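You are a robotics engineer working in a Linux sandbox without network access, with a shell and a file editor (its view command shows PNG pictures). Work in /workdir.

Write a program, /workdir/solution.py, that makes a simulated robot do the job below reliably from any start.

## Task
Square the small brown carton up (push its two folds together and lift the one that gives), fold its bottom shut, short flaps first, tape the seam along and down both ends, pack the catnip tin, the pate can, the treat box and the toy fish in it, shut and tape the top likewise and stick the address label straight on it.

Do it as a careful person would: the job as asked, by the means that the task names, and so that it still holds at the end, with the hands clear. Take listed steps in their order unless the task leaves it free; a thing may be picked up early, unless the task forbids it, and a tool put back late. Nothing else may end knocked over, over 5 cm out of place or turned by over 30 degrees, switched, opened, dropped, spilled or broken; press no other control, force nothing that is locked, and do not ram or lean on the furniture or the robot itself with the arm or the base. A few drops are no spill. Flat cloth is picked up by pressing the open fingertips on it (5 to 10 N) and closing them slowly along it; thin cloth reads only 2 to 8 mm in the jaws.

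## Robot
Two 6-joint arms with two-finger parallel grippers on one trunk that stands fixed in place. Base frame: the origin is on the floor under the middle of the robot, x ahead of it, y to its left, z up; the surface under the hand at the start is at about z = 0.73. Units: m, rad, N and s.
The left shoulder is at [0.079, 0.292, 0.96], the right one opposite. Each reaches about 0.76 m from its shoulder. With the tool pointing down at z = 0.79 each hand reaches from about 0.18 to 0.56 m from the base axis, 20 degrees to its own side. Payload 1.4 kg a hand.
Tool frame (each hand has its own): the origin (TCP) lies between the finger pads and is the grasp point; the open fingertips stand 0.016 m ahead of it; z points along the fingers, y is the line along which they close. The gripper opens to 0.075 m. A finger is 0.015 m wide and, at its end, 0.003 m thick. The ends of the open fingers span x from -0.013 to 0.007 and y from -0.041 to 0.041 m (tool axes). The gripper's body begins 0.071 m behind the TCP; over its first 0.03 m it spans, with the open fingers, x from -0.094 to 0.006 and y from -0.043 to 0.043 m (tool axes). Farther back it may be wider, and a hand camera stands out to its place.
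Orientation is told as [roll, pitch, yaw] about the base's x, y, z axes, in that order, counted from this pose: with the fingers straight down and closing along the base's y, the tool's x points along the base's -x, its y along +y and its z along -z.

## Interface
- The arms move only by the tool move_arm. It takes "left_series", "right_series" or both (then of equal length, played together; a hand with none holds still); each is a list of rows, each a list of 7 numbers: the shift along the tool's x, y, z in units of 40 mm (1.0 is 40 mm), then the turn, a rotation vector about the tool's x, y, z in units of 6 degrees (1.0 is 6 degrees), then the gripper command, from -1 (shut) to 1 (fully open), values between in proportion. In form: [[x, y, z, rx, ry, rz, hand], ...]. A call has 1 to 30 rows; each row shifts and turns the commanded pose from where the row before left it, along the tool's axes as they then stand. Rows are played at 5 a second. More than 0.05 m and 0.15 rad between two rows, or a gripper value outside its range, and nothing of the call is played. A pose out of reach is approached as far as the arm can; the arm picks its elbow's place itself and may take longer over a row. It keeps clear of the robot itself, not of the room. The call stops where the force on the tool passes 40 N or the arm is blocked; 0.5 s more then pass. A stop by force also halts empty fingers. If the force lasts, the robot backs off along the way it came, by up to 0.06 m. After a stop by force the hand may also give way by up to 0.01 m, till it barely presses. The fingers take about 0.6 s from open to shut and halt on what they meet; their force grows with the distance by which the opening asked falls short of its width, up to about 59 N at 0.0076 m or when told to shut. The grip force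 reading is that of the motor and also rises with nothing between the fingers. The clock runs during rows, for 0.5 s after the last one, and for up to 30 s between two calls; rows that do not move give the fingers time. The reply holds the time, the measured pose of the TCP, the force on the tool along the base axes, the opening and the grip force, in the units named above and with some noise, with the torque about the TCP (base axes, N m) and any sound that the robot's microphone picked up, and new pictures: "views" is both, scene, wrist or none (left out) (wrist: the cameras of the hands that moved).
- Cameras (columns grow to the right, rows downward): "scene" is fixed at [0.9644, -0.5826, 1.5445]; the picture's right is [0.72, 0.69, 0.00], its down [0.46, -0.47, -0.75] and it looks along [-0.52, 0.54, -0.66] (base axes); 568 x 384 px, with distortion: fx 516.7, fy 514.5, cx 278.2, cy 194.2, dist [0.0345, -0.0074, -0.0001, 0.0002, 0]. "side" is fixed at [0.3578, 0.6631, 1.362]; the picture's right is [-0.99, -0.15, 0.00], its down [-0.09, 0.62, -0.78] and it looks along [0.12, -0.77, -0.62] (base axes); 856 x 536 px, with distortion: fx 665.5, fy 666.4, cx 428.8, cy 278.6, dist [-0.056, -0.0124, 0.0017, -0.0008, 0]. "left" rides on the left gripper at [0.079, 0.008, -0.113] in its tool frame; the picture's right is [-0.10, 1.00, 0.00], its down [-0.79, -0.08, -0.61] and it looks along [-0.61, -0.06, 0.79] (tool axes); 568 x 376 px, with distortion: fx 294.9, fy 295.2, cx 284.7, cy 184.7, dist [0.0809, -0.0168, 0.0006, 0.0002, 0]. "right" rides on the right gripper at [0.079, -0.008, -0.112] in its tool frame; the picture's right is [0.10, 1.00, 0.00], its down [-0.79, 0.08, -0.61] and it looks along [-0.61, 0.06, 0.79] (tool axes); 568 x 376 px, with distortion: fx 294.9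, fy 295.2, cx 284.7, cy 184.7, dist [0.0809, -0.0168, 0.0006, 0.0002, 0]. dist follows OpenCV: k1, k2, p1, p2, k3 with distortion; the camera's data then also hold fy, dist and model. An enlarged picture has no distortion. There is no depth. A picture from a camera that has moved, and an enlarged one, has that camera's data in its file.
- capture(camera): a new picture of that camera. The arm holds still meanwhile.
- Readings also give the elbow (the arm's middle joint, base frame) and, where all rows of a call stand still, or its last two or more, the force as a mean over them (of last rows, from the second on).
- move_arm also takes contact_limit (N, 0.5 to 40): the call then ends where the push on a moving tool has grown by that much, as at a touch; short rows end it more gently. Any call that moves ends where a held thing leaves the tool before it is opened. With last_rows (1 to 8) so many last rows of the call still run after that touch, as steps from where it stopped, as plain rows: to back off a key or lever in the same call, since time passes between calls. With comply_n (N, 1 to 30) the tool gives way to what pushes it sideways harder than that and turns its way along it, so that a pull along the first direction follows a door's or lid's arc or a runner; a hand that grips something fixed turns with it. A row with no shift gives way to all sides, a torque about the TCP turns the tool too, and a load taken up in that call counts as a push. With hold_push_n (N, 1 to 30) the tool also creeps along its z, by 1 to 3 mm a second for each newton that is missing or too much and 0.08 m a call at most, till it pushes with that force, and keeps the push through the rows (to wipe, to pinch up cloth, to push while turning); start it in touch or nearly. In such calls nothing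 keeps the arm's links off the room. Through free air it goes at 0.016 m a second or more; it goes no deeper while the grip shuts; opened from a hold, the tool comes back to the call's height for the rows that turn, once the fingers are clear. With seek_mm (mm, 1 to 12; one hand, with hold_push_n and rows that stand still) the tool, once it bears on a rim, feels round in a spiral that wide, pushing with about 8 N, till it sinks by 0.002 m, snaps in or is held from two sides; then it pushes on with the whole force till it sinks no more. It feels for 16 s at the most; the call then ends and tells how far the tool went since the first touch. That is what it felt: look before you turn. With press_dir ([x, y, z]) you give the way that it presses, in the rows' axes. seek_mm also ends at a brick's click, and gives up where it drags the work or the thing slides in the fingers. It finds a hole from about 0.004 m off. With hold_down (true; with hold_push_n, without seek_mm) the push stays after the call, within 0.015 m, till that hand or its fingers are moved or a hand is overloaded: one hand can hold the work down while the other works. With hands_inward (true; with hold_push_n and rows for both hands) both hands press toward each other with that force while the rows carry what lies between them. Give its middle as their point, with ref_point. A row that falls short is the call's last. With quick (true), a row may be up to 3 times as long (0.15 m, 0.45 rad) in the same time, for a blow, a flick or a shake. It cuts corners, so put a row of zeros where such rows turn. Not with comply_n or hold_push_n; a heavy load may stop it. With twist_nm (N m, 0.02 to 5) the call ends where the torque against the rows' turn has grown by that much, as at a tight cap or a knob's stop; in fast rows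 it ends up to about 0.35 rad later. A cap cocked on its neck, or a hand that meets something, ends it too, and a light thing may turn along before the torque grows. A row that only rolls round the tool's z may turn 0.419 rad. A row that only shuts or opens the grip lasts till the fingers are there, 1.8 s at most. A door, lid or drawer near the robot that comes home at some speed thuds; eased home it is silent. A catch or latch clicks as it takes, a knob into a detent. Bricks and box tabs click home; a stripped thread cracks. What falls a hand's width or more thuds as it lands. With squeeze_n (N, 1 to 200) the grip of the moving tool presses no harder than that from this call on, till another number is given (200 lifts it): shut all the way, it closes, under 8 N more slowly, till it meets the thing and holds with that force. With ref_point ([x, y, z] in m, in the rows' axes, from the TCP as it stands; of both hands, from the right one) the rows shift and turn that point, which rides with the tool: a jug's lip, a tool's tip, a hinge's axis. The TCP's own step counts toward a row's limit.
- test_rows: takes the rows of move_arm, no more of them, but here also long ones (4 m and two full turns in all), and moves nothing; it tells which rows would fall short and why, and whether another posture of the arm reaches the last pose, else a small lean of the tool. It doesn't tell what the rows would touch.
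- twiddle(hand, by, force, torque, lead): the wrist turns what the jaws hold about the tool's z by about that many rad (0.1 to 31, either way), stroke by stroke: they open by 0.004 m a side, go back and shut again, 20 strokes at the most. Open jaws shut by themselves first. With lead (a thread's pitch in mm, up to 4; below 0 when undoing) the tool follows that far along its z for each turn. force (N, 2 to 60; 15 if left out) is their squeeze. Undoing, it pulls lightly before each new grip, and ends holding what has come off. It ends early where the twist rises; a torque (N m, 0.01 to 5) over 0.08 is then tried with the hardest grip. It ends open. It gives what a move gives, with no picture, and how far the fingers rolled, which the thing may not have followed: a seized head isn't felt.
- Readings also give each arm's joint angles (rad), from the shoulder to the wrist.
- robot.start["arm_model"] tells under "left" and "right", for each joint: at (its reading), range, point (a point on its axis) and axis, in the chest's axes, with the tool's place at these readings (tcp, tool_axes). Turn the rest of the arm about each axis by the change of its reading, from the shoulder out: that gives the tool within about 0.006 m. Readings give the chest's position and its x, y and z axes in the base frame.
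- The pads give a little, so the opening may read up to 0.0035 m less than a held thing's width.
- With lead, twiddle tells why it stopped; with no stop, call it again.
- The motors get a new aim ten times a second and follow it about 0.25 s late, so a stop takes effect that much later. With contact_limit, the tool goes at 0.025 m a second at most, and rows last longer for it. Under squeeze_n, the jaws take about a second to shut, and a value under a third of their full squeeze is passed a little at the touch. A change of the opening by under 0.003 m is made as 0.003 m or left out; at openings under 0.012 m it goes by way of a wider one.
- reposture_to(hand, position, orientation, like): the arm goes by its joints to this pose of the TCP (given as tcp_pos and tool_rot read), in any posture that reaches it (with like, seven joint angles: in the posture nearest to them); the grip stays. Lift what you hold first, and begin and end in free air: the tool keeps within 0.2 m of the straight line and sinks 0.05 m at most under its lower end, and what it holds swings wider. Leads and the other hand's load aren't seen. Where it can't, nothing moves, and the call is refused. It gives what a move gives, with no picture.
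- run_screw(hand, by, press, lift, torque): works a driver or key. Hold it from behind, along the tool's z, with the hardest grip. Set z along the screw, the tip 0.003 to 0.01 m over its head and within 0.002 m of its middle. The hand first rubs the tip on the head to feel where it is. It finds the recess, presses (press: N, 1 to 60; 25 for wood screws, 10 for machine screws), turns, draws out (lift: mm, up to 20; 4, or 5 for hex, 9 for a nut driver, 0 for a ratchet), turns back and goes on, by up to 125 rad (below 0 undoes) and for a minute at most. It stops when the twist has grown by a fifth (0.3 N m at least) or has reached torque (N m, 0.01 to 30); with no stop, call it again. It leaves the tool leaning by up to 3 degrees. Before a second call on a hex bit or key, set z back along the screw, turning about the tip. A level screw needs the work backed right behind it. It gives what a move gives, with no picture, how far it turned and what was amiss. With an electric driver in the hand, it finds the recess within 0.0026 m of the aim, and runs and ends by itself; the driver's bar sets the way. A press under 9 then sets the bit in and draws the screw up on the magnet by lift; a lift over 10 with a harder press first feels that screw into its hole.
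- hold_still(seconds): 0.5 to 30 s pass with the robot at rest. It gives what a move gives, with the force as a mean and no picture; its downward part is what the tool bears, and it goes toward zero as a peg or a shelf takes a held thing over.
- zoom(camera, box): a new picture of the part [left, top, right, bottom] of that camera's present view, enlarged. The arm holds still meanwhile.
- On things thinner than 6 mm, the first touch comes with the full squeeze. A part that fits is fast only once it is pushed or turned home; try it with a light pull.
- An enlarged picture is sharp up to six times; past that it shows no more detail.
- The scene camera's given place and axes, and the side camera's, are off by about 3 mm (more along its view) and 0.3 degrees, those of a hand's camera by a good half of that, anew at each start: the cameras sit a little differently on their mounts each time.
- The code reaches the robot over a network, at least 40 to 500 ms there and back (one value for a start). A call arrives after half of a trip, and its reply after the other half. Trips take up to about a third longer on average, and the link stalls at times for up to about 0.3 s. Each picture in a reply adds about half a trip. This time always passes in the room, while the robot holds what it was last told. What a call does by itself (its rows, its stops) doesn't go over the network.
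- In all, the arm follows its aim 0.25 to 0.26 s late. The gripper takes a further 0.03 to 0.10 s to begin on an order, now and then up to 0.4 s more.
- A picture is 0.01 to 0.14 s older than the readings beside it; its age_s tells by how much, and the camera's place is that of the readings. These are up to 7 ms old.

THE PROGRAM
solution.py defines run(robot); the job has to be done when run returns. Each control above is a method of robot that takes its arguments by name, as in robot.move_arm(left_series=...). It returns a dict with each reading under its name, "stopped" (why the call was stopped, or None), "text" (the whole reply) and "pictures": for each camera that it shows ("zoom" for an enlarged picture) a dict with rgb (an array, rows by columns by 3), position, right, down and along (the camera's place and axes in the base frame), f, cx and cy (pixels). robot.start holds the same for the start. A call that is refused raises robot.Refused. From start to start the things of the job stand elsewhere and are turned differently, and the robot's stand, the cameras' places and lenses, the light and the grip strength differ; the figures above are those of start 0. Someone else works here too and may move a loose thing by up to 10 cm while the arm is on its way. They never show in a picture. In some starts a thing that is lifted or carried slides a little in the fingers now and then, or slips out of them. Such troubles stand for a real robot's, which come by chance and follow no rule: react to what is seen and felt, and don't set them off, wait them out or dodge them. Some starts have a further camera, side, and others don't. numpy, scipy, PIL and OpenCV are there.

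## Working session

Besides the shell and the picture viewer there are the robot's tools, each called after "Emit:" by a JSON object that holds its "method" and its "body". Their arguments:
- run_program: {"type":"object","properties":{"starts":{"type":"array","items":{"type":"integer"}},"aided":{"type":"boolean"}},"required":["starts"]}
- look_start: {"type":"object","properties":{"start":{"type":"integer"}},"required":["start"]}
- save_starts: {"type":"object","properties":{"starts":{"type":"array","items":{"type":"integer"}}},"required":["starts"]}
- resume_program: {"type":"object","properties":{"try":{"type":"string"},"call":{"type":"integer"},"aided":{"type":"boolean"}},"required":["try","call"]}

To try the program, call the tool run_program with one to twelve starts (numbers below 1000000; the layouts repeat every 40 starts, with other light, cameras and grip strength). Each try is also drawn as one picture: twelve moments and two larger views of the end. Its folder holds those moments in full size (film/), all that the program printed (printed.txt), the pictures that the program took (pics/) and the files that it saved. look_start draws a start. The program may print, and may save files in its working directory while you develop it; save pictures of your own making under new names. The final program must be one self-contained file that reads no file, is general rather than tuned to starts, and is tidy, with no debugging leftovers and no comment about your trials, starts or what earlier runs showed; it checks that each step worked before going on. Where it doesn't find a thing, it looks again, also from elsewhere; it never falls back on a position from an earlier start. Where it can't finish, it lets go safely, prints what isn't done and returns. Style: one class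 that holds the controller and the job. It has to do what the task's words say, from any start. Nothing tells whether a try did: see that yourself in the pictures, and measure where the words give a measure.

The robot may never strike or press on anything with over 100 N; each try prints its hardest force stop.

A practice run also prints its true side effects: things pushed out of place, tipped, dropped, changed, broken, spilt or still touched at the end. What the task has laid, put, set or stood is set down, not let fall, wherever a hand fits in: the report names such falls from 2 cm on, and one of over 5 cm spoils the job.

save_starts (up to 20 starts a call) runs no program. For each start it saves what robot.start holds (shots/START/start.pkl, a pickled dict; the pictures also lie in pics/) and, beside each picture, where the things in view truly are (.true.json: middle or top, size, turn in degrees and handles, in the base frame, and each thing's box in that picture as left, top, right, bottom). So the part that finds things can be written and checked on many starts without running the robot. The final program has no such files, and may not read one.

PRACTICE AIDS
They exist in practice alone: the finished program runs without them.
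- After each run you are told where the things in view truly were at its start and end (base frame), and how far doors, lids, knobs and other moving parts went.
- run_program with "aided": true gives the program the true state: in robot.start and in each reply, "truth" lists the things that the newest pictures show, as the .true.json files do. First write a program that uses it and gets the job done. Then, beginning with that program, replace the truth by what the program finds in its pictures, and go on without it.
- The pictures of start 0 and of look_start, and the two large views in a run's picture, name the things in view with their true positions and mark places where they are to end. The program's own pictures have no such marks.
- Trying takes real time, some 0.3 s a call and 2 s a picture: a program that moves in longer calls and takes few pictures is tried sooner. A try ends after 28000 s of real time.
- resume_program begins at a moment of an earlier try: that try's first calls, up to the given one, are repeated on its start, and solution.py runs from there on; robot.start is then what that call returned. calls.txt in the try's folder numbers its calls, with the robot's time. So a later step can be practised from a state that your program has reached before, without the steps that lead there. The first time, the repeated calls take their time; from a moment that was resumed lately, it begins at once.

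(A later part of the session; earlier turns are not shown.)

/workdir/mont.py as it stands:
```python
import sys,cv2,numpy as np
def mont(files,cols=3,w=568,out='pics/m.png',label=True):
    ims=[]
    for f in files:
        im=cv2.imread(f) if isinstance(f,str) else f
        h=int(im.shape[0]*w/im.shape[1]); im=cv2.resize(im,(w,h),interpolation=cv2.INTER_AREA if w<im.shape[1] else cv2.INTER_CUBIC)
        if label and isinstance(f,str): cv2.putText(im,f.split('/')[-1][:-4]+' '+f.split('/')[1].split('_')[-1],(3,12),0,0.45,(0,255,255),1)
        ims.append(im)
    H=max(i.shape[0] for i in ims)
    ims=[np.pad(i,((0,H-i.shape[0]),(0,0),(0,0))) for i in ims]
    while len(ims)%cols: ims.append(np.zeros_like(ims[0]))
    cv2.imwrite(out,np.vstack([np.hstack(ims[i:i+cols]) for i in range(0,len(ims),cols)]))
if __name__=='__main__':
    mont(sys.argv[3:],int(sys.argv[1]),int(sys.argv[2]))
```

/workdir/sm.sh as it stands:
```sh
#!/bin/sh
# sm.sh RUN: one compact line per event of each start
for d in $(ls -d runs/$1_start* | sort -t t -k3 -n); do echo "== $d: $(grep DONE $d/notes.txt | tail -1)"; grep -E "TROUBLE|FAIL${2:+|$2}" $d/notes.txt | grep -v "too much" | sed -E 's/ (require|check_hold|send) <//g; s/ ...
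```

Emit:
{"method": "run_program", "body": {"starts": [84,191,146,121,97,108,159,46,53,48,87,75]}}

```text
start 84: the program ran to its end; ended at 1858 s after 829 calls; force stops 0; side effects: none; picture: runs/071_start84/film.png
truly, at the start (base frame, m): small brown carton middle [0.353, 0.236, 0.734], turned -74.0 degrees; catnip tin middle [0.214, 0.108, 0.75], turned -174.0 degrees; small brown carton inside top [0.31, 0.223, 0.81], turned -74.0 degrees; pate can middle [0.276, -0.156, 0.747], turned -6.0 degrees; treat box middle [0.433, -0.081, 0.748], turned 174.0 degrees; toy fish middle [0.375, -0.194, 0.743], turned 116.0 degrees; address label middle [0.532, -0.157, 0.807], turned -107.0 degrees; small brown carton left wall middle [0.345, 0.265, 0.74], turned to 2.0 degrees (shut 90.0, open 0.0); small brown carton left top flap middle [0.426, 0.288, 0.74], turned to 0.0 degrees (shut 90.0, open 0.0); small brown carton left bottom flap middle [0.263, 0.241, 0.74], turned to 0.0 degrees (shut 90.0, open 0.0); small brown carton front top flap middle [0.438, 0.261, 0.734], turned to 0.0 degrees (shut 90.0, open 0.0); small brown carton front bottom flap middle [0.268, 0.211, 0.734], turned to 0.0 degrees (shut 90.0, open 0.0); small brown carton back wall middle [0.395, 0.092, 0.743], turned to 178.0 degrees (shut 90.0, open 0.0); small brown carton back top flap middle [0.481, 0.117, 0.743], turned to 0.0 degrees (shut 90.0, open 0.0); small brown carton back bottom flap middle [0.31, 0.067, 0.743], turned to 0.0 degrees (shut 90.0, open 0.0); small brown carton right wall middle [0.404, 0.063, 0.736], turned to 2.0 degrees (shut 90.0, open 0.0)
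truly, at the end (base frame, m): small brown carton middle [0.427, -0.012, 0.784], turned -147.0 degrees; catnip tin middle [0.424, 0.038, 0.756], turned 179.0 degrees; pate can middle [0.38, 0.008, 0.754], turned -170.0 degrees; treat box middle [0.382, 0.094, 0.754], turned -59.0 degrees; toy fish middle [0.318, 0.054, 0.75], turned -147.0 degrees; address label middle [0.398, 0.028, 0.837], turned -58.0 degrees
truly, parts that move: small brown carton left wall turns from 90 (shut) to 0 (open) degrees: 2 at the start, 2 to 135 on the way, 89.7 at the end; small brown carton left top flap turns from 90 (shut) to 0 (open) degrees: 0 at the start, -62.2 to 161.1 on the way, 97.1 at the end; small brown carton left bottom flap turns from 90 (shut) to 0 (open) degrees: 0 at the start, 0 to 160.9 on the way, 89.7 at the end; small brown carton front top flap turns from 90 (shut) to 0 (open) degrees: 0 at the start, -60.8 to 90.7 on the way, 90.7 at the end; small brown carton front bottom flap turns from 90 (shut) to 0 (open) degrees: 0 at the start, -3 to 90.8 on the way, 90 at the end; small brown carton back wall turns from 90 (shut) to 0 (open) degrees: 178 at the start, 45 to 178 on the way, 90.3 at the end; small brown carton back top flap turns from 90 (shut) to 0 (open) degrees: 0 at the start, -61.7 to 90.8 on the way, 90.7 at the end; small brown carton back bottom flap turns from 90 (shut) to 0 (open) degrees: 0 at the start, -14.6 to 90.8 on the way, 90 at the end
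solution.py:139: RuntimeWarning: invalid value encountered in divide
  return np.asarray(v, float) / np.linalg.norm(v)

start 191: the program ran to its end; ended at 2036 s after 832 calls; force stops 0; side effects: none; picture: runs/071_start191/film.png
truly, at the start (base frame, m): small brown carton middle [0.367, 0.299, 0.734], turned -87.0 degrees; catnip tin middle [0.222, 0.067, 0.75], turned -62.0 degrees; small brown carton inside top [0.322, 0.296, 0.81], turned -87.0 degrees; pate can middle [0.254, -0.126, 0.747], turned 167.0 degrees; treat box middle [0.324, -0.018, 0.748], turned 54.0 degrees; toy fish middle [0.358, -0.149, 0.743], turned 3.0 degrees; address label middle [0.483, -0.06, 0.807], turned -111.0 degrees; small brown carton left bottom flap middle [0.28, 0.324, 0.74], turned to 0.0 degrees (shut 90.0, open 0.0); small brown carton front bottom flap middle [0.278, 0.294, 0.734], turned to 0.0 degrees (shut 90.0, open 0.0); small brown carton left wall middle [0.365, 0.329, 0.74], turned to 2.0 degrees (shut 90.0, open 0.0); small brown carton back bottom flap middle [0.287, 0.144, 0.743], turned to 0.0 degrees (shut 90.0, open 0.0); small brown carton back wall middle [0.376, 0.149, 0.743], turned to 178.0 degrees (shut 90.0, open 0.0); small brown carton right bottom flap middle [0.293, 0.114, 0.736], turned to -0.0 degrees (shut 90.0, open 0.0); small brown carton left top flap middle [0.45, 0.334, 0.74], turned to 0.0 degrees (shut 90.0, open 0.0); small brown carton front top flap middle [0.456, 0.304, 0.734], turned to 0.0 degrees (shut 90.0, open 0.0); small brown carton right wall middle [0.378, 0.119, 0.736], turned to 2.0 degrees (shut 90.0, open 0.0)
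truly, at the end (base frame, m): small brown carton middle [0.426, 0.079, 0.784], turned -148.0 degrees; catnip tin middle [0.422, 0.129, 0.756], turned -69.0 degrees; small brown carton inside top [0.386, 0.144, 0.74], turned -148.0 degrees; pate can middle [0.376, 0.102, 0.754], turned -19.0 degrees; treat box middle [0.381, 0.185, 0.754], turned -57.0 degrees; toy fish middle [0.311, 0.141, 0.75], turned 32.0 degrees; address label middle [0.405, 0.117, 0.837], turned -59.0 degrees; small brown carton back top flap middle [0.364, 0.176, 0.835], turned to 90.7 degrees (shut 90.0, open 0.0)
truly, parts that move: small brown carton left bottom flap turns from 90 (shut) to 0 (open) degrees: 0 at the start, 0 to 160.9 on the way, 89.7 at the end; small brown carton front bottom flap turns from 90 (shut) to 0 (open) degrees: 0 at the start, 0 to 90.7 on the way, 90 at the end; small brown carton left wall turns from 90 (shut) to 0 (open) degrees: 2 at the start, 2 to 135 on the way, 89.1 at the end; small brown carton back bottom flap turns from 90 (shut) to 0 (open) degrees: 0 at the start, -26.3 to 90.6 on the way, 90 at the end; small brown carton back wall turns from 90 (shut) to 0 (open) degrees: 178 at the start, 45 to 178 on the way, 90.9 at the end; small brown carton right bottom flap turns from 90 (shut) to 0 (open) degrees: -0 at the start, -0 to 159.4 on the way, 89.7 at the end; small brown carton left top flap turns from 90 (shut) to 0 (open) degrees: 0 at the start, -61.6 to 159.4 on the way, 96.4 at the end; small brown carton front top flap turns from 90 (shut) to 0 (open) degrees: 0 at the start, -60.8 to 90.7 on the way, 90.6 at the end
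solution.py:139: RuntimeWarning: invalid value encountered in divide
  return np.asarray(v, float) / np.linalg.norm(v)

start 146: the program ran to its end; ended at 2089 s after 841 calls; force stops 0; side effects: none; picture: runs/071_start146/film.png
truly, at the start (base frame, m): small brown carton middle [0.328, 0.279, 0.734], turned -104.0 degrees; catnip tin middle [0.25, -0.118, 0.75], turned 22.0 degrees; small brown carton inside top [0.285, 0.29, 0.81], turned -104.0 degrees; pate can middle [0.337, -0.131, 0.747], turned -180.0 degrees; treat box middle [0.306, -0.028, 0.748], turned 82.0 degrees; toy fish middle [0.44, -0.181, 0.743], turned -172.0 degrees; address label middle [0.448, -0.07, 0.807], turned -99.0 degrees; small brown carton right wall middle [0.285, 0.104, 0.736], turned to 2.0 degrees (shut 90.0, open 0.0); small brown carton left wall middle [0.336, 0.308, 0.74], turned to 2.0 degrees (shut 90.0, open 0.0); small brown carton right top flap middle [0.367, 0.084, 0.736], turned to -0.0 degrees (shut 90.0, open 0.0); small brown carton back wall middle [0.292, 0.134, 0.743], turned to 178.0 degrees (shut 90.0, open 0.0); small brown carton left bottom flap middle [0.253, 0.329, 0.74], turned to 0.0 degrees (shut 90.0, open 0.0); small brown carton right bottom flap middle [0.202, 0.125, 0.736], turned to -0.0 degrees (shut 90.0, open 0.0); small brown carton back top flap middle [0.378, 0.112, 0.743], turned to 0.0 degrees (shut 90.0, open 0.0); small brown carton front bottom flap middle [0.242, 0.301, 0.734], turned to 0.0 degrees (shut 90.0, open 0.0); small brown carton back bottom flap middle [0.206, 0.155, 0.743], turned to 0.0 degrees (shut 90.0, open 0.0)
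truly, at the end (base frame, m): small brown carton middle [0.483, 0.038, 0.784], turned -148.0 degrees; small brown carton inside top [0.442, 0.103, 0.74], turned -148.0 degrees; pate can middle [0.435, 0.058, 0.754], turned -35.0 degrees; treat box middle [0.43, 0.138, 0.754], turned -56.0 degrees; address label middle [0.451, 0.072, 0.837], turned -59.0 degrees
truly, parts that move: small brown carton right wall turns from 90 (shut) to 0 (open) degrees: 2 at the start, 2 to 135 on the way, 89.6 at the end; small brown carton left wall turns from 90 (shut) to 0 (open) degrees: 2 at the start, 2 to 121.6 on the way, 89.6 at the end; small brown carton right top flap turns from 90 (shut) to 0 (open) degrees: -0 at the start, -61.5 to 156 on the way, 94.4 at the end; small brown carton back wall turns from 90 (shut) to 0 (open) degrees: 178 at the start, 45 to 178 on the way, 90.4 at the end; small brown carton left bottom flap turns from 90 (shut) to 0 (open) degrees: 0 at the start, 0 to 159.2 on the way, 89.7 at the end; small brown carton right bottom flap turns from 90 (shut) to 0 (open) degrees: -0 at the start, -0 to 159.9 on the way, 89.7 at the end; small brown carton back top flap turns from 90 (shut) to 0 (open) degrees: 0 at the start, -60.8 to 90.7 on the way, 90.5 at the end; small brown carton front bottom flap turns from 90 (shut) to 0 (open) degrees: 0 at the start, 0 to 90.7 on the way, 90 at the end
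solution.py:139: RuntimeWarning: invalid value encountered in divide
  return np.asarray(v, float) / np.linalg.norm(v)

start 121: the program ran to its end; ended at 1759 s after 802 calls; force stops 2, the hardest at 40 N; side effects: none; picture: runs/071_start121/film.png
truly, at the start (base frame, m): small brown carton middle [0.414, 0.192, 0.734], turned -65.0 degrees; catnip tin middle [0.577, -0.064, 0.75], turned 78.0 degrees; small brown carton inside top [0.373, 0.174, 0.81], turned -65.0 degrees; pate can middle [0.325, -0.091, 0.747], turned -22.0 degrees; treat box middle [0.442, -0.146, 0.748], turned 96.0 degrees; toy fish middle [0.295, -0.219, 0.743], turned -39.0 degrees; address label middle [0.565, -0.2, 0.807], turned -79.0 degrees; small brown carton left bottom flap middle [0.324, 0.184, 0.74], turned to 0.0 degrees (shut 90.0, open 0.0); small brown carton front bottom flap middle [0.333, 0.155, 0.734], turned to 0.0 degrees (shut 90.0, open 0.0); small brown carton left wall middle [0.401, 0.22, 0.74], turned to 2.0 degrees (shut 90.0, open 0.0); small brown carton back bottom flap middle [0.396, 0.019, 0.743], turned to 0.0 degrees (shut 90.0, open 0.0); small brown carton right bottom flap middle [0.412, -0.007, 0.736], turned to -0.0 degrees (shut 90.0, open 0.0); small brown carton back wall middle [0.476, 0.056, 0.743], turned to 178.0 degrees (shut 90.0, open 0.0); small brown carton left top flap middle [0.478, 0.255, 0.74], turned to 0.0 degrees (shut 90.0, open 0.0); small brown carton right wall middle [0.489, 0.029, 0.736], turned to 2.0 degrees (shut 90.0, open 0.0); small brown carton front top flap middle [0.495, 0.23, 0.734], turned to 0.0 degrees (shut 90.0, open 0.0)
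truly, at the end (base frame, m): small brown carton middle [0.441, -0.018, 0.784], turned -156.0 degrees; address label middle [0.423, 0.025, 0.837], turned -67.0 degrees
truly, parts that move: small brown carton left bottom flap turns from 90 (shut) to 0 (open) degrees: 0 at the start, 0 to 162 on the way, 89.7 at the end; small brown carton front bottom flap turns from 90 (shut) to 0 (open) degrees: 0 at the start, -6 to 90.8 on the way, 90 at the end; small brown carton left wall turns from 90 (shut) to 0 (open) degrees: 2 at the start, 2 to 135 on the way, 90.2 at the end; small brown carton back bottom flap turns from 90 (shut) to 0 (open) degrees: 0 at the start, -13.7 to 90.8 on the way, 90 at the end; small brown carton right bottom flap turns from 90 (shut) to 0 (open) degrees: -0 at the start, -0 to 160.1 on the way, 89.7 at the end; small brown carton back wall turns from 90 (shut) to 0 (open) degrees: 178 at the start, 45 to 178 on the way, 89.8 at the end; small brown carton left top flap turns from 90 (shut) to 0 (open) degrees: 0 at the start, -61.9 to 158.4 on the way, 97.5 at the end; small brown carton right wall turns from 90 (shut) to 0 (open) degrees: 2 at the start, 2 to 135 on the way, 90.2 at the end
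solution.py:139: RuntimeWarning: invalid value encountered in divide
  return np.asarray(v, float) / np.linalg.norm(v)

start 97: the program ran to its end; ended at 1725 s after 796 calls; force stops 0; side effects: none; picture: runs/071_start97/film.png
truly, at the start (base frame, m): small brown carton middle [0.372, 0.07, 0.734], turned -88.0 degrees; catnip tin middle [0.333, -0.26, 0.75], turned -99.0 degrees; small brown carton inside top [0.328, 0.068, 0.81], turned -88.0 degrees; pate can middle [0.324, -0.353, 0.747], turned -142.0 degrees; treat box middle [0.562, -0.168, 0.748], turned 37.0 degrees; toy fish middle [0.427, -0.259, 0.743], turned 65.0 degrees; address label middle [0.57, -0.303, 0.807], turned -109.0 degrees; small brown carton left bottom flap middle [0.287, 0.097, 0.74], turned to 0.0 degrees (shut 90.0, open 0.0); small brown carton front bottom flap middle [0.284, 0.067, 0.734], turned to 0.0 degrees (shut 90.0, open 0.0); small brown carton right wall middle [0.377, -0.111, 0.736], turned to 2.0 degrees (shut 90.0, open 0.0); small brown carton left wall middle [0.372, 0.1, 0.74], turned to 2.0 degrees (shut 90.0, open 0.0); small brown carton right bottom flap middle [0.292, -0.113, 0.736], turned to -0.0 degrees (shut 90.0, open 0.0); small brown carton back wall middle [0.376, -0.08, 0.743], turned to 178.0 degrees (shut 90.0, open 0.0); small brown carton right top flap middle [0.462, -0.108, 0.736], turned to -0.0 degrees (shut 90.0, open 0.0); label feeder middle [0.595, -0.311, 0.769], turned -109.0 degrees; small brown carton back bottom flap middle [0.288, -0.083, 0.743], turned to 0.0 degrees (shut 90.0, open 0.0)
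truly, at the end (base frame, m): small brown carton middle [0.447, -0.015, 0.784], turned -148.0 degrees; catnip tin middle [0.447, 0.038, 0.757], turned -127.0 degrees; small brown carton inside top [0.406, 0.05, 0.74], turned -148.0 degrees; pate can middle [0.403, 0.01, 0.753], turned 13.0 degrees; treat box middle [0.401, 0.089, 0.754], turned 123.0 degrees; toy fish middle [0.338, 0.049, 0.75], turned -147.0 degrees; address label middle [0.419, 0.024, 0.837], turned -58.0 degrees
truly, parts that move: small brown carton left bottom flap turns from 90 (shut) to 0 (open) degrees: 0 at the start, -0.3 to 160 on the way, 89.7 at the end; small brown carton front bottom flap turns from 90 (shut) to 0 (open) degrees: 0 at the start, -3.4 to 90.7 on the way, 90 at the end; small brown carton right wall turns from 90 (shut) to 0 (open) degrees: 2 at the start, 2 to 89.1 on the way, 89 at the end; small brown carton left wall turns from 90 (shut) to 0 (open) degrees: 2 at the start, 2 to 133.5 on the way, 89 at the end; small brown carton right bottom flap turns from 90 (shut) to 0 (open) degrees: -0 at the start, -0 to 162.6 on the way, 89.7 at the end; small brown carton back wall turns from 90 (shut) to 0 (open) degrees: 178 at the start, 46.5 to 178 on the way, 91 at the end; small brown carton right top flap turns from 90 (shut) to 0 (open) degrees: -0 at the start, -60.6 to 156 on the way, 93.4 at the end; small brown carton back bottom flap turns from 90 (shut) to 0 (open) degrees: 0 at the start, -14 to 90.7 on the way, 90 at the end
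solution.py:139: RuntimeWarning: invalid value encountered in divide
  return np.asarray(v, float) / np.linalg.norm(v)

start 108: the program ran to its end; ended at 1672 s after 753 calls; force stops 0; side effects: none; picture: runs/071_start108/film.png
truly, at the start (base frame, m): small brown carton middle [0.362, 0.166, 0.734], turned -77.0 degrees; catnip tin middle [0.385, -0.193, 0.75], turned -94.0 degrees; small brown carton inside top [0.318, 0.156, 0.81], turned -77.0 degrees; pate can middle [0.3, -0.277, 0.747], turned 163.0 degrees; treat box middle [0.51, -0.13, 0.748], turned 20.0 degrees; toy fish middle [0.484, -0.227, 0.743], turned -151.0 degrees; address label middle [0.62, -0.221, 0.807], turned -112.0 degrees; small brown carton left wall middle [0.355, 0.195, 0.74], turned to 2.0 degrees (shut 90.0, open 0.0); small brown carton left bottom flap middle [0.272, 0.176, 0.74], turned to 0.0 degrees (shut 90.0, open 0.0); small brown carton left top flap middle [0.438, 0.214, 0.74], turned to 0.0 degrees (shut 90.0, open 0.0); small brown carton front bottom flap middle [0.275, 0.146, 0.734], turned to 0.0 degrees (shut 90.0, open 0.0); small brown carton front top flap middle [0.448, 0.186, 0.734], turned to 0.0 degrees (shut 90.0, open 0.0); small brown carton back wall middle [0.395, 0.02, 0.743], turned to 178.0 degrees (shut 90.0, open 0.0); small brown carton back bottom flap middle [0.308, 0.0, 0.743], turned to 0.0 degrees (shut 90.0, open 0.0); small brown carton back top flap middle [0.482, 0.04, 0.743], turned to 0.0 degrees (shut 90.0, open 0.0); small brown carton right wall middle [0.402, -0.01, 0.736], turned to 2.0 degrees (shut 90.0, open 0.0)
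truly, at the end (base frame, m): small brown carton middle [0.434, -0.017, 0.784], turned -156.0 degrees; catnip tin middle [0.44, 0.035, 0.757], turned -132.0 degrees; pate can middle [0.394, 0.01, 0.753], turned -36.0 degrees; treat box middle [0.408, 0.095, 0.754], turned -65.0 degrees; toy fish middle [0.335, 0.062, 0.75], turned -155.0 degrees; address label middle [0.41, 0.027, 0.837], turned -65.0 degrees
truly, parts that move: small brown carton left wall turns from 90 (shut) to 0 (open) degrees: 2 at the start, 2 to 135 on the way, 89.1 at the end; small brown carton left bottom flap turns from 90 (shut) to 0 (open) degrees: 0 at the start, 0 to 158.8 on the way, 89.7 at the end; small brown carton left top flap turns from 90 (shut) to 0 (open) degrees: 0 at the start, -61.7 to 141.2 on the way, 90.3 at the end; small brown carton front bottom flap turns from 90 (shut) to 0 (open) degrees: 0 at the start, -3.5 to 90.6 on the way, 90 at the end; small brown carton front top flap turns from 90 (shut) to 0 (open) degrees: 0 at the start, -60.3 to 90.4 on the way, 90.3 at the end; small brown carton back wall turns from 90 (shut) to 0 (open) degrees: 178 at the start, 45 to 178 on the way, 90.9 at the end; small brown carton back bottom flap turns from 90 (shut) to 0 (open) degrees: 0 at the start, -15.8 to 90.7 on the way, 90 at the end; small brown carton back top flap turns from 90 (shut) to 0 (open) degrees: 0 at the start, -61.1 to 90.5 on the way, 90.3 at the end
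solution.py:139: RuntimeWarning: invalid value encountered in divide
  return np.asarray(v, float) / np.linalg.norm(v)

start 159: the program ran to its end; ended at 1706 s after 772 calls; force stops 0; side effects: none; picture: runs/071_start159/film.png
truly, at the start (base frame, m): small brown carton middle [0.434, 0.252, 0.734], turned -101.0 degrees; catnip tin middle [0.627, 0.067, 0.75], turned -110.0 degrees; small brown carton inside top [0.391, 0.26, 0.81], turned -101.0 degrees; pate can middle [0.298, -0.127, 0.747], turned -114.0 degrees; treat box middle [0.299, -0.045, 0.748], turned -104.0 degrees; toy fish middle [0.45, -0.093, 0.743], turned 165.0 degrees; address label middle [0.561, -0.088, 0.807], turned -65.0 degrees; small brown carton left bottom flap middle [0.357, 0.297, 0.74], turned to 0.0 degrees (shut 90.0, open 0.0); small brown carton front bottom flap middle [0.347, 0.268, 0.734], turned to 0.0 degrees (shut 90.0, open 0.0); small brown carton back bottom flap middle [0.319, 0.121, 0.743], turned to 0.0 degrees (shut 90.0, open 0.0); small brown carton left wall middle [0.44, 0.281, 0.74], turned to 2.0 degrees (shut 90.0, open 0.0); small brown carton back wall middle [0.406, 0.104, 0.743], turned to 178.0 degrees (shut 90.0, open 0.0); small brown carton right wall middle [0.401, 0.075, 0.736], turned to 2.0 degrees (shut 90.0, open 0.0); small brown carton left top flap middle [0.524, 0.265, 0.74], turned to 0.0 degrees (shut 90.0, open 0.0); small brown carton front top flap middle [0.522, 0.235, 0.734], turned to 0.0 degrees (shut 90.0, open 0.0); small brown carton back top flap middle [0.494, 0.088, 0.743], turned to 0.0 degrees (shut 90.0, open 0.0)
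truly, at the end (base frame, m): small brown carton middle [0.443, -0.014, 0.784], turned -157.0 degrees; catnip tin middle [0.447, 0.037, 0.756], turned -146.0 degrees; pate can middle [0.4, 0.013, 0.754], turned 49.0 degrees; treat box middle [0.408, 0.093, 0.754], turned -66.0 degrees; toy fish middle [0.338, 0.064, 0.75], turned -156.0 degrees; address label middle [0.423, 0.027, 0.837], turned -66.0 degrees
truly, parts that move: small brown carton left bottom flap turns from 90 (shut) to 0 (open) degrees: 0 at the start, 0 to 160.8 on the way, 89.7 at the end; small brown carton front bottom flap turns from 90 (shut) to 0 (open) degrees: 0 at the start, -0.1 to 90.6 on the way, 90 at the end; small brown carton back bottom flap turns from 90 (shut) to 0 (open) degrees: 0 at the start, -17.3 to 90.7 on the way, 90 at the end; small brown carton left wall turns from 90 (shut) to 0 (open) degrees: 2 at the start, 2 to 135 on the way, 88.8 at the end; small brown carton back wall turns from 90 (shut) to 0 (open) degrees: 178 at the start, 45 to 178 on the way, 91.2 at the end; small brown carton right wall turns from 90 (shut) to 0 (open) degrees: 2 at the start, 2 to 135 on the way, 88.8 at the end; small brown carton left top flap turns from 90 (shut) to 0 (open) degrees: 0 at the start, -61.8 to 160 on the way, 96.4 at the end; small brown carton front top flap turns from 90 (shut) to 0 (open) degrees: 0 at the start, -60.5 to 90.6 on the way, 90.6 at the end
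solution.py:139: RuntimeWarning: invalid value encountered in divide
  return np.asarray(v, float) / np.linalg.norm(v)

start 46: the program ran to its end; ended at 1903 s after 801 calls; force stops 0; side effects: none; picture: runs/071_start46/film.png
truly, at the start (base frame, m): small brown carton middle [0.488, 0.244, 0.734], turned -74.0 degrees; catnip tin middle [0.493, -0.072, 0.75], turned -105.0 degrees; small brown carton inside top [0.445, 0.232, 0.81], turned -74.0 degrees; pate can middle [0.446, -0.17, 0.747], turned 119.0 degrees; treat box middle [0.574, -0.107, 0.748], turned -1.0 degrees; toy fish middle [0.556, -0.197, 0.743], turned 142.0 degrees; address label middle [0.67, -0.085, 0.807], turned -76.0 degrees; small brown carton left bottom flap middle [0.398, 0.25, 0.74], turned to 0.0 degrees (shut 90.0, open 0.0); small brown carton front bottom flap middle [0.403, 0.22, 0.734], turned to 0.0 degrees (shut 90.0, open 0.0); small brown carton back bottom flap middle [0.444, 0.076, 0.743], turned to 0.0 degrees (shut 90.0, open 0.0); small brown carton left wall middle [0.48, 0.273, 0.74], turned to 2.0 degrees (shut 90.0, open 0.0); small brown carton right bottom flap middle [0.456, 0.048, 0.736], turned to -0.0 degrees (shut 90.0, open 0.0); small brown carton back wall middle [0.529, 0.1, 0.743], turned to 178.0 degrees (shut 90.0, open 0.0); small brown carton right wall middle [0.537, 0.071, 0.736], turned to 2.0 degrees (shut 90.0, open 0.0); small brown carton left top flap middle [0.562, 0.296, 0.74], turned to 0.0 degrees (shut 90.0, open 0.0); small brown carton front top flap middle [0.574, 0.269, 0.734], turned to 0.0 degrees (shut 90.0, open 0.0)
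truly, at the end (base frame, m): small brown carton middle [0.493, -0.017, 0.784], turned -155.0 degrees; catnip tin middle [0.495, 0.033, 0.756], turned -134.0 degrees; pate can middle [0.449, 0.008, 0.754], turned -87.0 degrees; treat box middle [0.457, 0.089, 0.754], turned -64.0 degrees; toy fish middle [0.384, 0.056, 0.75], turned 25.0 degrees; address label middle [0.467, 0.027, 0.837], turned -64.0 degrees
truly, parts that move: small brown carton left bottom flap turns from 90 (shut) to 0 (open) degrees: 0 at the start, 0 to 160 on the way, 89.7 at the end; small brown carton front bottom flap turns from 90 (shut) to 0 (open) degrees: 0 at the start, 0 to 90.7 on the way, 90 at the end; small brown carton back bottom flap turns from 90 (shut) to 0 (open) degrees: 0 at the start, -17.2 to 90.6 on the way, 90 at the end; small brown carton left wall turns from 90 (shut) to 0 (open) degrees: 2 at the start, 2 to 135 on the way, 88.9 at the end; small brown carton right bottom flap turns from 90 (shut) to 0 (open) degrees: -0 at the start, -0 to 159.4 on the way, 89.7 at the end; small brown carton back wall turns from 90 (shut) to 0 (open) degrees: 178 at the start, 45 to 178 on the way, 91.1 at the end; small brown carton right wall turns from 90 (shut) to 0 (open) degrees: 2 at the start, 2 to 135 on the way, 88.9 at the end; small brown carton left top flap turns from 90 (shut) to 0 (open) degrees: 0 at the start, -62 to 162.6 on the way, 98.4 at the end
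solution.py:139: RuntimeWarning: invalid value encountered in divide
  return np.asarray(v, float) / np.linalg.norm(v)

start 53: the program ran to its end; ended at 1714 s after 775 calls; force stops 0; side effects: none; picture: runs/071_start53/film.png
truly, at the start (base frame, m): small brown carton middle [0.51, 0.09, 0.734], turned -90.0 degrees; catnip tin middle [0.368, -0.232, 0.75], turned -73.0 degrees; small brown carton inside top [0.465, 0.09, 0.81], turned -90.0 degrees; pate can middle [0.368, -0.329, 0.747], turned -166.0 degrees; treat box middle [0.455, -0.261, 0.748], turned -74.0 degrees; toy fish middle [0.528, -0.366, 0.743], turned 50.0 degrees; address label middle [0.64, -0.29, 0.807], turned -90.0 degrees; small brown carton left bottom flap middle [0.425, 0.12, 0.74], turned to 0.0 degrees (shut 90.0, open 0.0); small brown carton front bottom flap middle [0.421, 0.09, 0.734], turned to 0.0 degrees (shut 90.0, open 0.0); small brown carton back bottom flap middle [0.421, -0.06, 0.743], turned to 0.0 degrees (shut 90.0, open 0.0); small brown carton right bottom flap middle [0.425, -0.09, 0.736], turned to -0.0 degrees (shut 90.0, open 0.0); small brown carton left wall middle [0.51, 0.12, 0.74], turned to 2.0 degrees (shut 90.0, open 0.0); small brown carton back wall middle [0.51, -0.06, 0.743], turned to 178.0 degrees (shut 90.0, open 0.0); small brown carton right wall middle [0.51, -0.09, 0.736], turned to 2.0 degrees (shut 90.0, open 0.0); small brown carton left top flap middle [0.595, 0.12, 0.74], turned to 0.0 degrees (shut 90.0, open 0.0); small brown carton front top flap middle [0.599, 0.09, 0.734], turned to 0.0 degrees (shut 90.0, open 0.0)
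truly, at the end (base frame, m): small brown carton middle [0.445, -0.015, 0.784], turned -154.0 degrees; pate can middle [0.4, 0.013, 0.754], turned 0.0 degrees; treat box middle [0.41, 0.093, 0.754], turned -63.0 degrees; address label middle [0.421, 0.028, 0.837], turned -64.0 degrees
truly, parts that move: small brown carton left bottom flap turns from 90 (shut) to 0 (open) degrees: 0 at the start, 0 to 161.1 on the way, 89.7 at the end; small brown carton front bottom flap turns from 90 (shut) to 0 (open) degrees: 0 at the start, -0.9 to 90.7 on the way, 90 at the end; small brown carton back bottom flap turns from 90 (shut) to 0 (open) degrees: 0 at the start, -17.9 to 90.7 on the way, 90 at the end; small brown carton right bottom flap turns from 90 (shut) to 0 (open) degrees: -0 at the start, -0 to 160.7 on the way, 89.7 at the end; small brown carton left wall turns from 90 (shut) to 0 (open) degrees: 2 at the start, 2 to 134.7 on the way, 89.3 at the end; small brown carton back wall turns from 90 (shut) to 0 (open) degrees: 178 at the start, 45.3 to 178 on the way, 90.7 at the end; small brown carton right wall turns from 90 (shut) to 0 (open) degrees: 2 at the start, 2 to 134.7 on the way, 89.3 at the end; small brown carton left top flap turns from 90 (shut) to 0 (open) degrees: 0 at the start, -61.4 to 162.1 on the way, 97.7 at the end
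solution.py:139: RuntimeWarning: invalid value encountered in divide
  return np.asarray(v, float) / np.linalg.norm(v)

start 48: the program ran to its end; ended at 2094 s after 809 calls; force stops 0; side effects: none; picture: runs/071_start48/film.png
truly, at the start (base frame, m): small brown carton middle [0.447, 0.085, 0.734], turned -76.0 degrees; catnip tin middle [0.478, -0.223, 0.75], turned -92.0 degrees; small brown carton inside top [0.404, 0.073, 0.81], turned -76.0 degrees; pate can middle [0.352, -0.28, 0.747], turned -25.0 degrees; treat box middle [0.719, -0.037, 0.748], turned -165.0 degrees; toy fish middle [0.551, -0.28, 0.743], turned 120.0 degrees; address label middle [0.644, -0.272, 0.807], turned -98.0 degrees; small brown carton left bottom flap middle [0.357, 0.093, 0.74], turned to 0.0 degrees (shut 90.0, open 0.0); small brown carton front bottom flap middle [0.361, 0.062, 0.734], turned to 0.0 degrees (shut 90.0, open 0.0); small brown carton left wall middle [0.44, 0.114, 0.74], turned to 2.0 degrees (shut 90.0, open 0.0); small brown carton back bottom flap middle [0.399, -0.083, 0.743], turned to 0.0 degrees (shut 90.0, open 0.0); small brown carton left top flap middle [0.522, 0.135, 0.74], turned to 0.0 degrees (shut 90.0, open 0.0); small brown carton front top flap middle [0.533, 0.107, 0.734], turned to 0.0 degrees (shut 90.0, open 0.0); small brown carton back wall middle [0.485, -0.061, 0.743], turned to 178.0 degrees (shut 90.0, open 0.0); small brown carton right bottom flap middle [0.41, -0.111, 0.736], turned to -0.0 degrees (shut 90.0, open 0.0); small brown carton right wall middle [0.492, -0.09, 0.736], turned to 2.0 degrees (shut 90.0, open 0.0)
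truly, at the end (base frame, m): small brown carton middle [0.442, -0.019, 0.784], turned -156.0 degrees; catnip tin middle [0.448, 0.03, 0.757], turned -125.0 degrees; pate can middle [0.4, 0.009, 0.753], turned 143.0 degrees; treat box middle [0.407, 0.088, 0.754], turned 116.0 degrees; toy fish middle [0.34, 0.054, 0.75], turned -154.0 degrees; address label middle [0.397, 0.078, 0.837], turned -65.0 degrees
truly, parts that move: small brown carton left bottom flap turns from 90 (shut) to 0 (open) degrees: 0 at the start, 0 to 161.2 on the way, 89.7 at the end; small brown carton front bottom flap turns from 90 (shut) to 0 (open) degrees: 0 at the start, -4.7 to 90.7 on the way, 90 at the end; small brown carton left wall turns from 90 (shut) to 0 (open) degrees: 2 at the start, 2 to 135 on the way, 89.1 at the end; small brown carton back bottom flap turns from 90 (shut) to 0 (open) degrees: 0 at the start, -16.8 to 90.6 on the way, 90 at the end; small brown carton left top flap turns from 90 (shut) to 0 (open) degrees: 0 at the start, -62.3 to 160.7 on the way, 97.3 at the end; small brown carton front top flap turns from 90 (shut) to 0 (open) degrees: 0 at the start, -60.6 to 90.7 on the way, 90.6 at the end; small brown carton back wall turns from 90 (shut) to 0 (open) degrees: 178 at the start, 45 to 178 on the way, 90.9 at the end; small brown carton right bottom flap turns from 90 (shut) to 0 (open) degrees: -0 at the start, -0 to 159.8 on the way, 89.7 at the end
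solution.py:139: RuntimeWarning: invalid value encountered in divide
  return np.asarray(v, float) / np.linalg.norm(v)

start 87: the program ran to its end; ended at 1726 s after 766 calls; force stops 0; side effects: none; picture: runs/071_start87/film.png
truly, at the start (base frame, m): small brown carton middle [0.429, 0.033, 0.734], turned -12.0 degrees; catnip tin middle [0.664, -0.195, 0.75], turned -89.0 degrees; small brown carton inside top [0.421, -0.011, 0.81], turned -12.0 degrees; pate can middle [0.366, -0.325, 0.747], turned 42.0 degrees; treat box middle [0.486, -0.217, 0.748], turned -116.0 degrees; toy fish middle [0.499, -0.367, 0.743], turned -90.0 degrees; address label middle [0.618, -0.302, 0.807], turned -99.0 degrees; small brown carton left wall middle [0.4, 0.039, 0.74], turned to 2.0 degrees (shut 90.0, open 0.0); small brown carton left bottom flap middle [0.383, -0.044, 0.74], turned to 0.0 degrees (shut 90.0, open 0.0); small brown carton front bottom flap middle [0.412, -0.054, 0.734], turned to 0.0 degrees (shut 90.0, open 0.0); small brown carton left top flap middle [0.417, 0.122, 0.74], turned to 0.0 degrees (shut 90.0, open 0.0); small brown carton front top flap middle [0.447, 0.12, 0.734], turned to 0.0 degrees (shut 90.0, open 0.0); small brown carton back bottom flap middle [0.559, -0.084, 0.743], turned to 0.0 degrees (shut 90.0, open 0.0); small brown carton back wall middle [0.576, 0.003, 0.743], turned to 178.0 degrees (shut 90.0, open 0.0); small brown carton right bottom flap middle [0.589, -0.086, 0.736], turned to -0.0 degrees (shut 90.0, open 0.0); label feeder middle [0.644, -0.306, 0.769], turned -99.0 degrees
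truly, at the end (base frame, m): small brown carton middle [0.45, -0.019, 0.784], turned -156.0 degrees; catnip tin middle [0.454, 0.03, 0.756], turned -97.0 degrees; pate can middle [0.406, 0.009, 0.754], turned -147.0 degrees; treat box middle [0.413, 0.088, 0.754], turned -64.0 degrees; toy fish middle [0.345, 0.056, 0.75], turned -154.0 degrees; address label middle [0.426, 0.022, 0.837], turned -66.0 degrees
truly, parts that move: small brown carton left wall turns from 90 (shut) to 0 (open) degrees: 2 at the start, 2 to 109 on the way, 89.1 at the end; small brown carton left bottom flap turns from 90 (shut) to 0 (open) degrees: 0 at the start, 0 to 157.8 on the way, 89.7 at the end; small brown carton front bottom flap turns from 90 (shut) to 0 (open) degrees: 0 at the start, -2.5 to 90.6 on the way, 90 at the end; small brown carton left top flap turns from 90 (shut) to 0 (open) degrees: 0 at the start, -61.7 to 160.3 on the way, 96.7 at the end; small brown carton front top flap turns from 90 (shut) to 0 (open) degrees: 0 at the start, -59.9 to 90.7 on the way, 90.6 at the end; small brown carton back bottom flap turns from 90 (shut) to 0 (open) degrees: 0 at the start, -18.8 to 90.7 on the way, 90 at the end; small brown carton back wall turns from 90 (shut) to 0 (open) degrees: 178 at the start, 45 to 178 on the way, 90.9 at the end; small brown carton right bottom flap turns from 90 (shut) to 0 (open) degrees: -0 at the start, -0.1 to 160.8 on the way, 89.7 at the end
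solution.py:139: RuntimeWarning: invalid value encountered in divide
  return np.asarray(v, float) / np.linalg.norm(v)

start 75: the program ran to its end; ended at 2064 s after 789 calls; force stops 0; side effects: none; picture: runs/071_start75/film.png
truly, at the start (base frame, m): small brown carton middle [0.441, 0.286, 0.734], turned -68.0 degrees; catnip tin middle [0.665, 0.042, 0.75], turned -19.0 degrees; small brown carton inside top [0.4, 0.269, 0.81], turned -68.0 degrees; pate can middle [0.387, -0.121, 0.747], turned 19.0 degrees; treat box middle [0.502, -0.037, 0.748], turned -3.0 degrees; toy fish middle [0.468, -0.155, 0.743], turned -96.0 degrees; address label middle [0.624, -0.101, 0.807], turned -112.0 degrees; small brown carton left bottom flap middle [0.351, 0.282, 0.74], turned to 0.0 degrees (shut 90.0, open 0.0); small brown carton front bottom flap middle [0.359, 0.253, 0.734], turned to 0.0 degrees (shut 90.0, open 0.0); small brown carton back bottom flap middle [0.415, 0.114, 0.743], turned to 0.0 degrees (shut 90.0, open 0.0); small brown carton left wall middle [0.43, 0.314, 0.74], turned to 2.0 degrees (shut 90.0, open 0.0); small brown carton right bottom flap middle [0.43, 0.087, 0.736], turned to -0.0 degrees (shut 90.0, open 0.0); small brown carton back wall middle [0.497, 0.147, 0.743], turned to 178.0 degrees (shut 90.0, open 0.0); small brown carton right wall middle [0.509, 0.119, 0.736], turned to 2.0 degrees (shut 90.0, open 0.0); small brown carton left top flap middle [0.508, 0.346, 0.74], turned to 0.0 degrees (shut 90.0, open 0.0); small brown carton front top flap middle [0.523, 0.319, 0.734], turned to 0.0 degrees (shut 90.0, open 0.0)
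truly, at the end (base frame, m): small brown carton middle [0.439, -0.016, 0.784], turned -156.0 degrees; catnip tin middle [0.444, 0.035, 0.756], turned -56.0 degrees; pate can middle [0.397, 0.011, 0.754], turned 180.0 degrees; treat box middle [0.41, 0.09, 0.754], turned 113.0 degrees; toy fish middle [0.341, 0.062, 0.75], turned -157.0 degrees; address label middle [0.416, 0.023, 0.837], turned -64.0 degrees
truly, parts that move: small brown carton left bottom flap turns from 90 (shut) to 0 (open) degrees: 0 at the start, 0 to 160.6 on the way, 89.7 at the end; small brown carton front bottom flap turns from 90 (shut) to 0 (open) degrees: 0 at the start, -2.3 to 90.8 on the way, 90 at the end; small brown carton back bottom flap turns from 90 (shut) to 0 (open) degrees: 0 at the start, -17.2 to 90.8 on the way, 90 at the end; small brown carton left wall turns from 90 (shut) to 0 (open) degrees: 2 at the start, 2 to 135 on the way, 90.1 at the end; small brown carton right bottom flap turns from 90 (shut) to 0 (open) degrees: -0 at the start, -0 to 162.2 on the way, 89.7 at the end; small brown carton back wall turns from 90 (shut) to 0 (open) degrees: 178 at the start, 45 to 178 on the way, 89.9 at the end; small brown carton right wall turns from 90 (shut) to 0 (open) degrees: 2 at the start, 2 to 135 on the way, 90.1 at the end; small brown carton left top flap turns from 90 (shut) to 0 (open) degrees: 0 at the start, -62 to 161.4 on the way, 97.7 at the end
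solution.py:139: RuntimeWarning: invalid value encountered in divide
  return np.asarray(v, float) / np.linalg.norm(v)
```

```bash
cd /workdir; sh sm.sh 071 'see address' 170
```

```text
== runs/071_start46: [799 1902s] DONE stick_label real 2960 cpu 199
762 see address label 0.84 [ 0.664 -0.093] 14 
790 see address label 0.9 [0.46  0.023] 26 
798 see address label 0.88 [0.46  0.024] 26 
== runs/071_start48: [807 2093s] DONE stick_label real 3254 cpu 194
766 see address label 0.87 [ 0.637 -0.278] -9 
799 see address label 0.91 [0.391 0.073] 26 
806 see address label 0.9 [0.391 0.073] 26 
== runs/071_start53: [773 1714s] DONE stick_label real 2617 cpu 201
732 see address label 0.85 [ 0.633 -0.296] 0 
765 see address label 0.85 [0.414 0.024] 27 
772 see address label 0.78 [0.414 0.023] 27 
== runs/071_start75: [787 2062s] DONE stick_label real 3067 cpu 198
488 the catnip tin is not where it was pick_up < stow
747 see address label 0.88 [ 0.618 -0.108] -22 
779 see address label 0.73 [0.411 0.018] 26 
786 see address label 0.76 [0.41  0.019] 26 
== runs/071_start84: [827 1858s] DONE stick_label real 2849 cpu 217
546 the pate can is not in the hand travel < reach < stow
791 see address label 0.79 [ 0.527 -0.161] -16 
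819 see address label 0.88 [0.391 0.023] 32 
826 see address label 0.86 [0.391 0.024] 33 
== runs/071_start87: [764 1726s] DONE stick_label real 2687 cpu 195
427 the toy fish is not where it was pick_up < stow
725 see address label 0.88 [ 0.612 -0.308] -9 
756 see address label 0.91 [0.419 0.018] 24 
763 see address label 0.92 [0.42  0.018] 24 
== runs/071_start97: [794 1725s] DONE stick_label real 2635 cpu 188
488 the catnip tin is not in the hand stay < look < views < see_carton < attempt < see_carton < stow
753 see address label 0.8 [ 0.563 -0.309] -19 
785 see address label 0.86 [0.413 0.02 ] 32 
793 see address label 0.86 [0.414 0.021] 32 
== runs/071_start108: [751 1672s] DONE stick_label real 2566 cpu 186
212 the tape gun is not where it was pick_up < take_gun < carry
714 see address label 0.88 [ 0.613 -0.227] -22 
743 see address label 0.88 [0.405 0.023] 25 
750 see address label 0.9 [0.405 0.023] 26 
== runs/071_start121: [800 1759s] DONE stick_label real 2675 cpu 190
737 the tape gun is not where it was pick_up < take_gun < carry
761 see address label 0.85 [ 0.56  -0.204] 11 
792 see address label 0.85 [0.417 0.021] 23 
799 see address label 0.83 [0.417 0.02 ] 23 
== runs/071_start146: [839 2088s] DONE stick_label real 3188 cpu 249
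683 the right arm has no room for its next move pick < shut_long_flaps < tape_seam
797 see address label 0.83 [ 0.443 -0.074] -8 
831 see address label 0.89 [0.445 0.067] 31 
838 see address label 0.88 [0.445 0.068] 31 
== runs/071_start159: [770 1706s] DONE stick_label real 2653 cpu 189
731 see address label 0.86 [ 0.555 -0.094] 26 
762 see address label 0.81 [0.418 0.023] 25 
769 see address label 0.85 [0.419 0.022] 25 
== runs/071_start191: [830 2035s] DONE stick_label real 3044 cpu 233
771 see address label 0.87 [ 0.478 -0.064] -21 
781 the carton stands in the way of the label take_label < lay_label
789 see address label 0.84 [ 0.478 -0.064] -21 
822 see address label 0.74 [0.399 0.113] 31 
829 see address label 0.73 [0.398 0.113] 31 
```

```bash
cd /workdir && python3 mont.py 4 480 $(for d in runs/071_start*; do ls $d/*done_side* $d/*done_scene* 2>/dev/null | tail -1; done)
```

```text
(no output)
```

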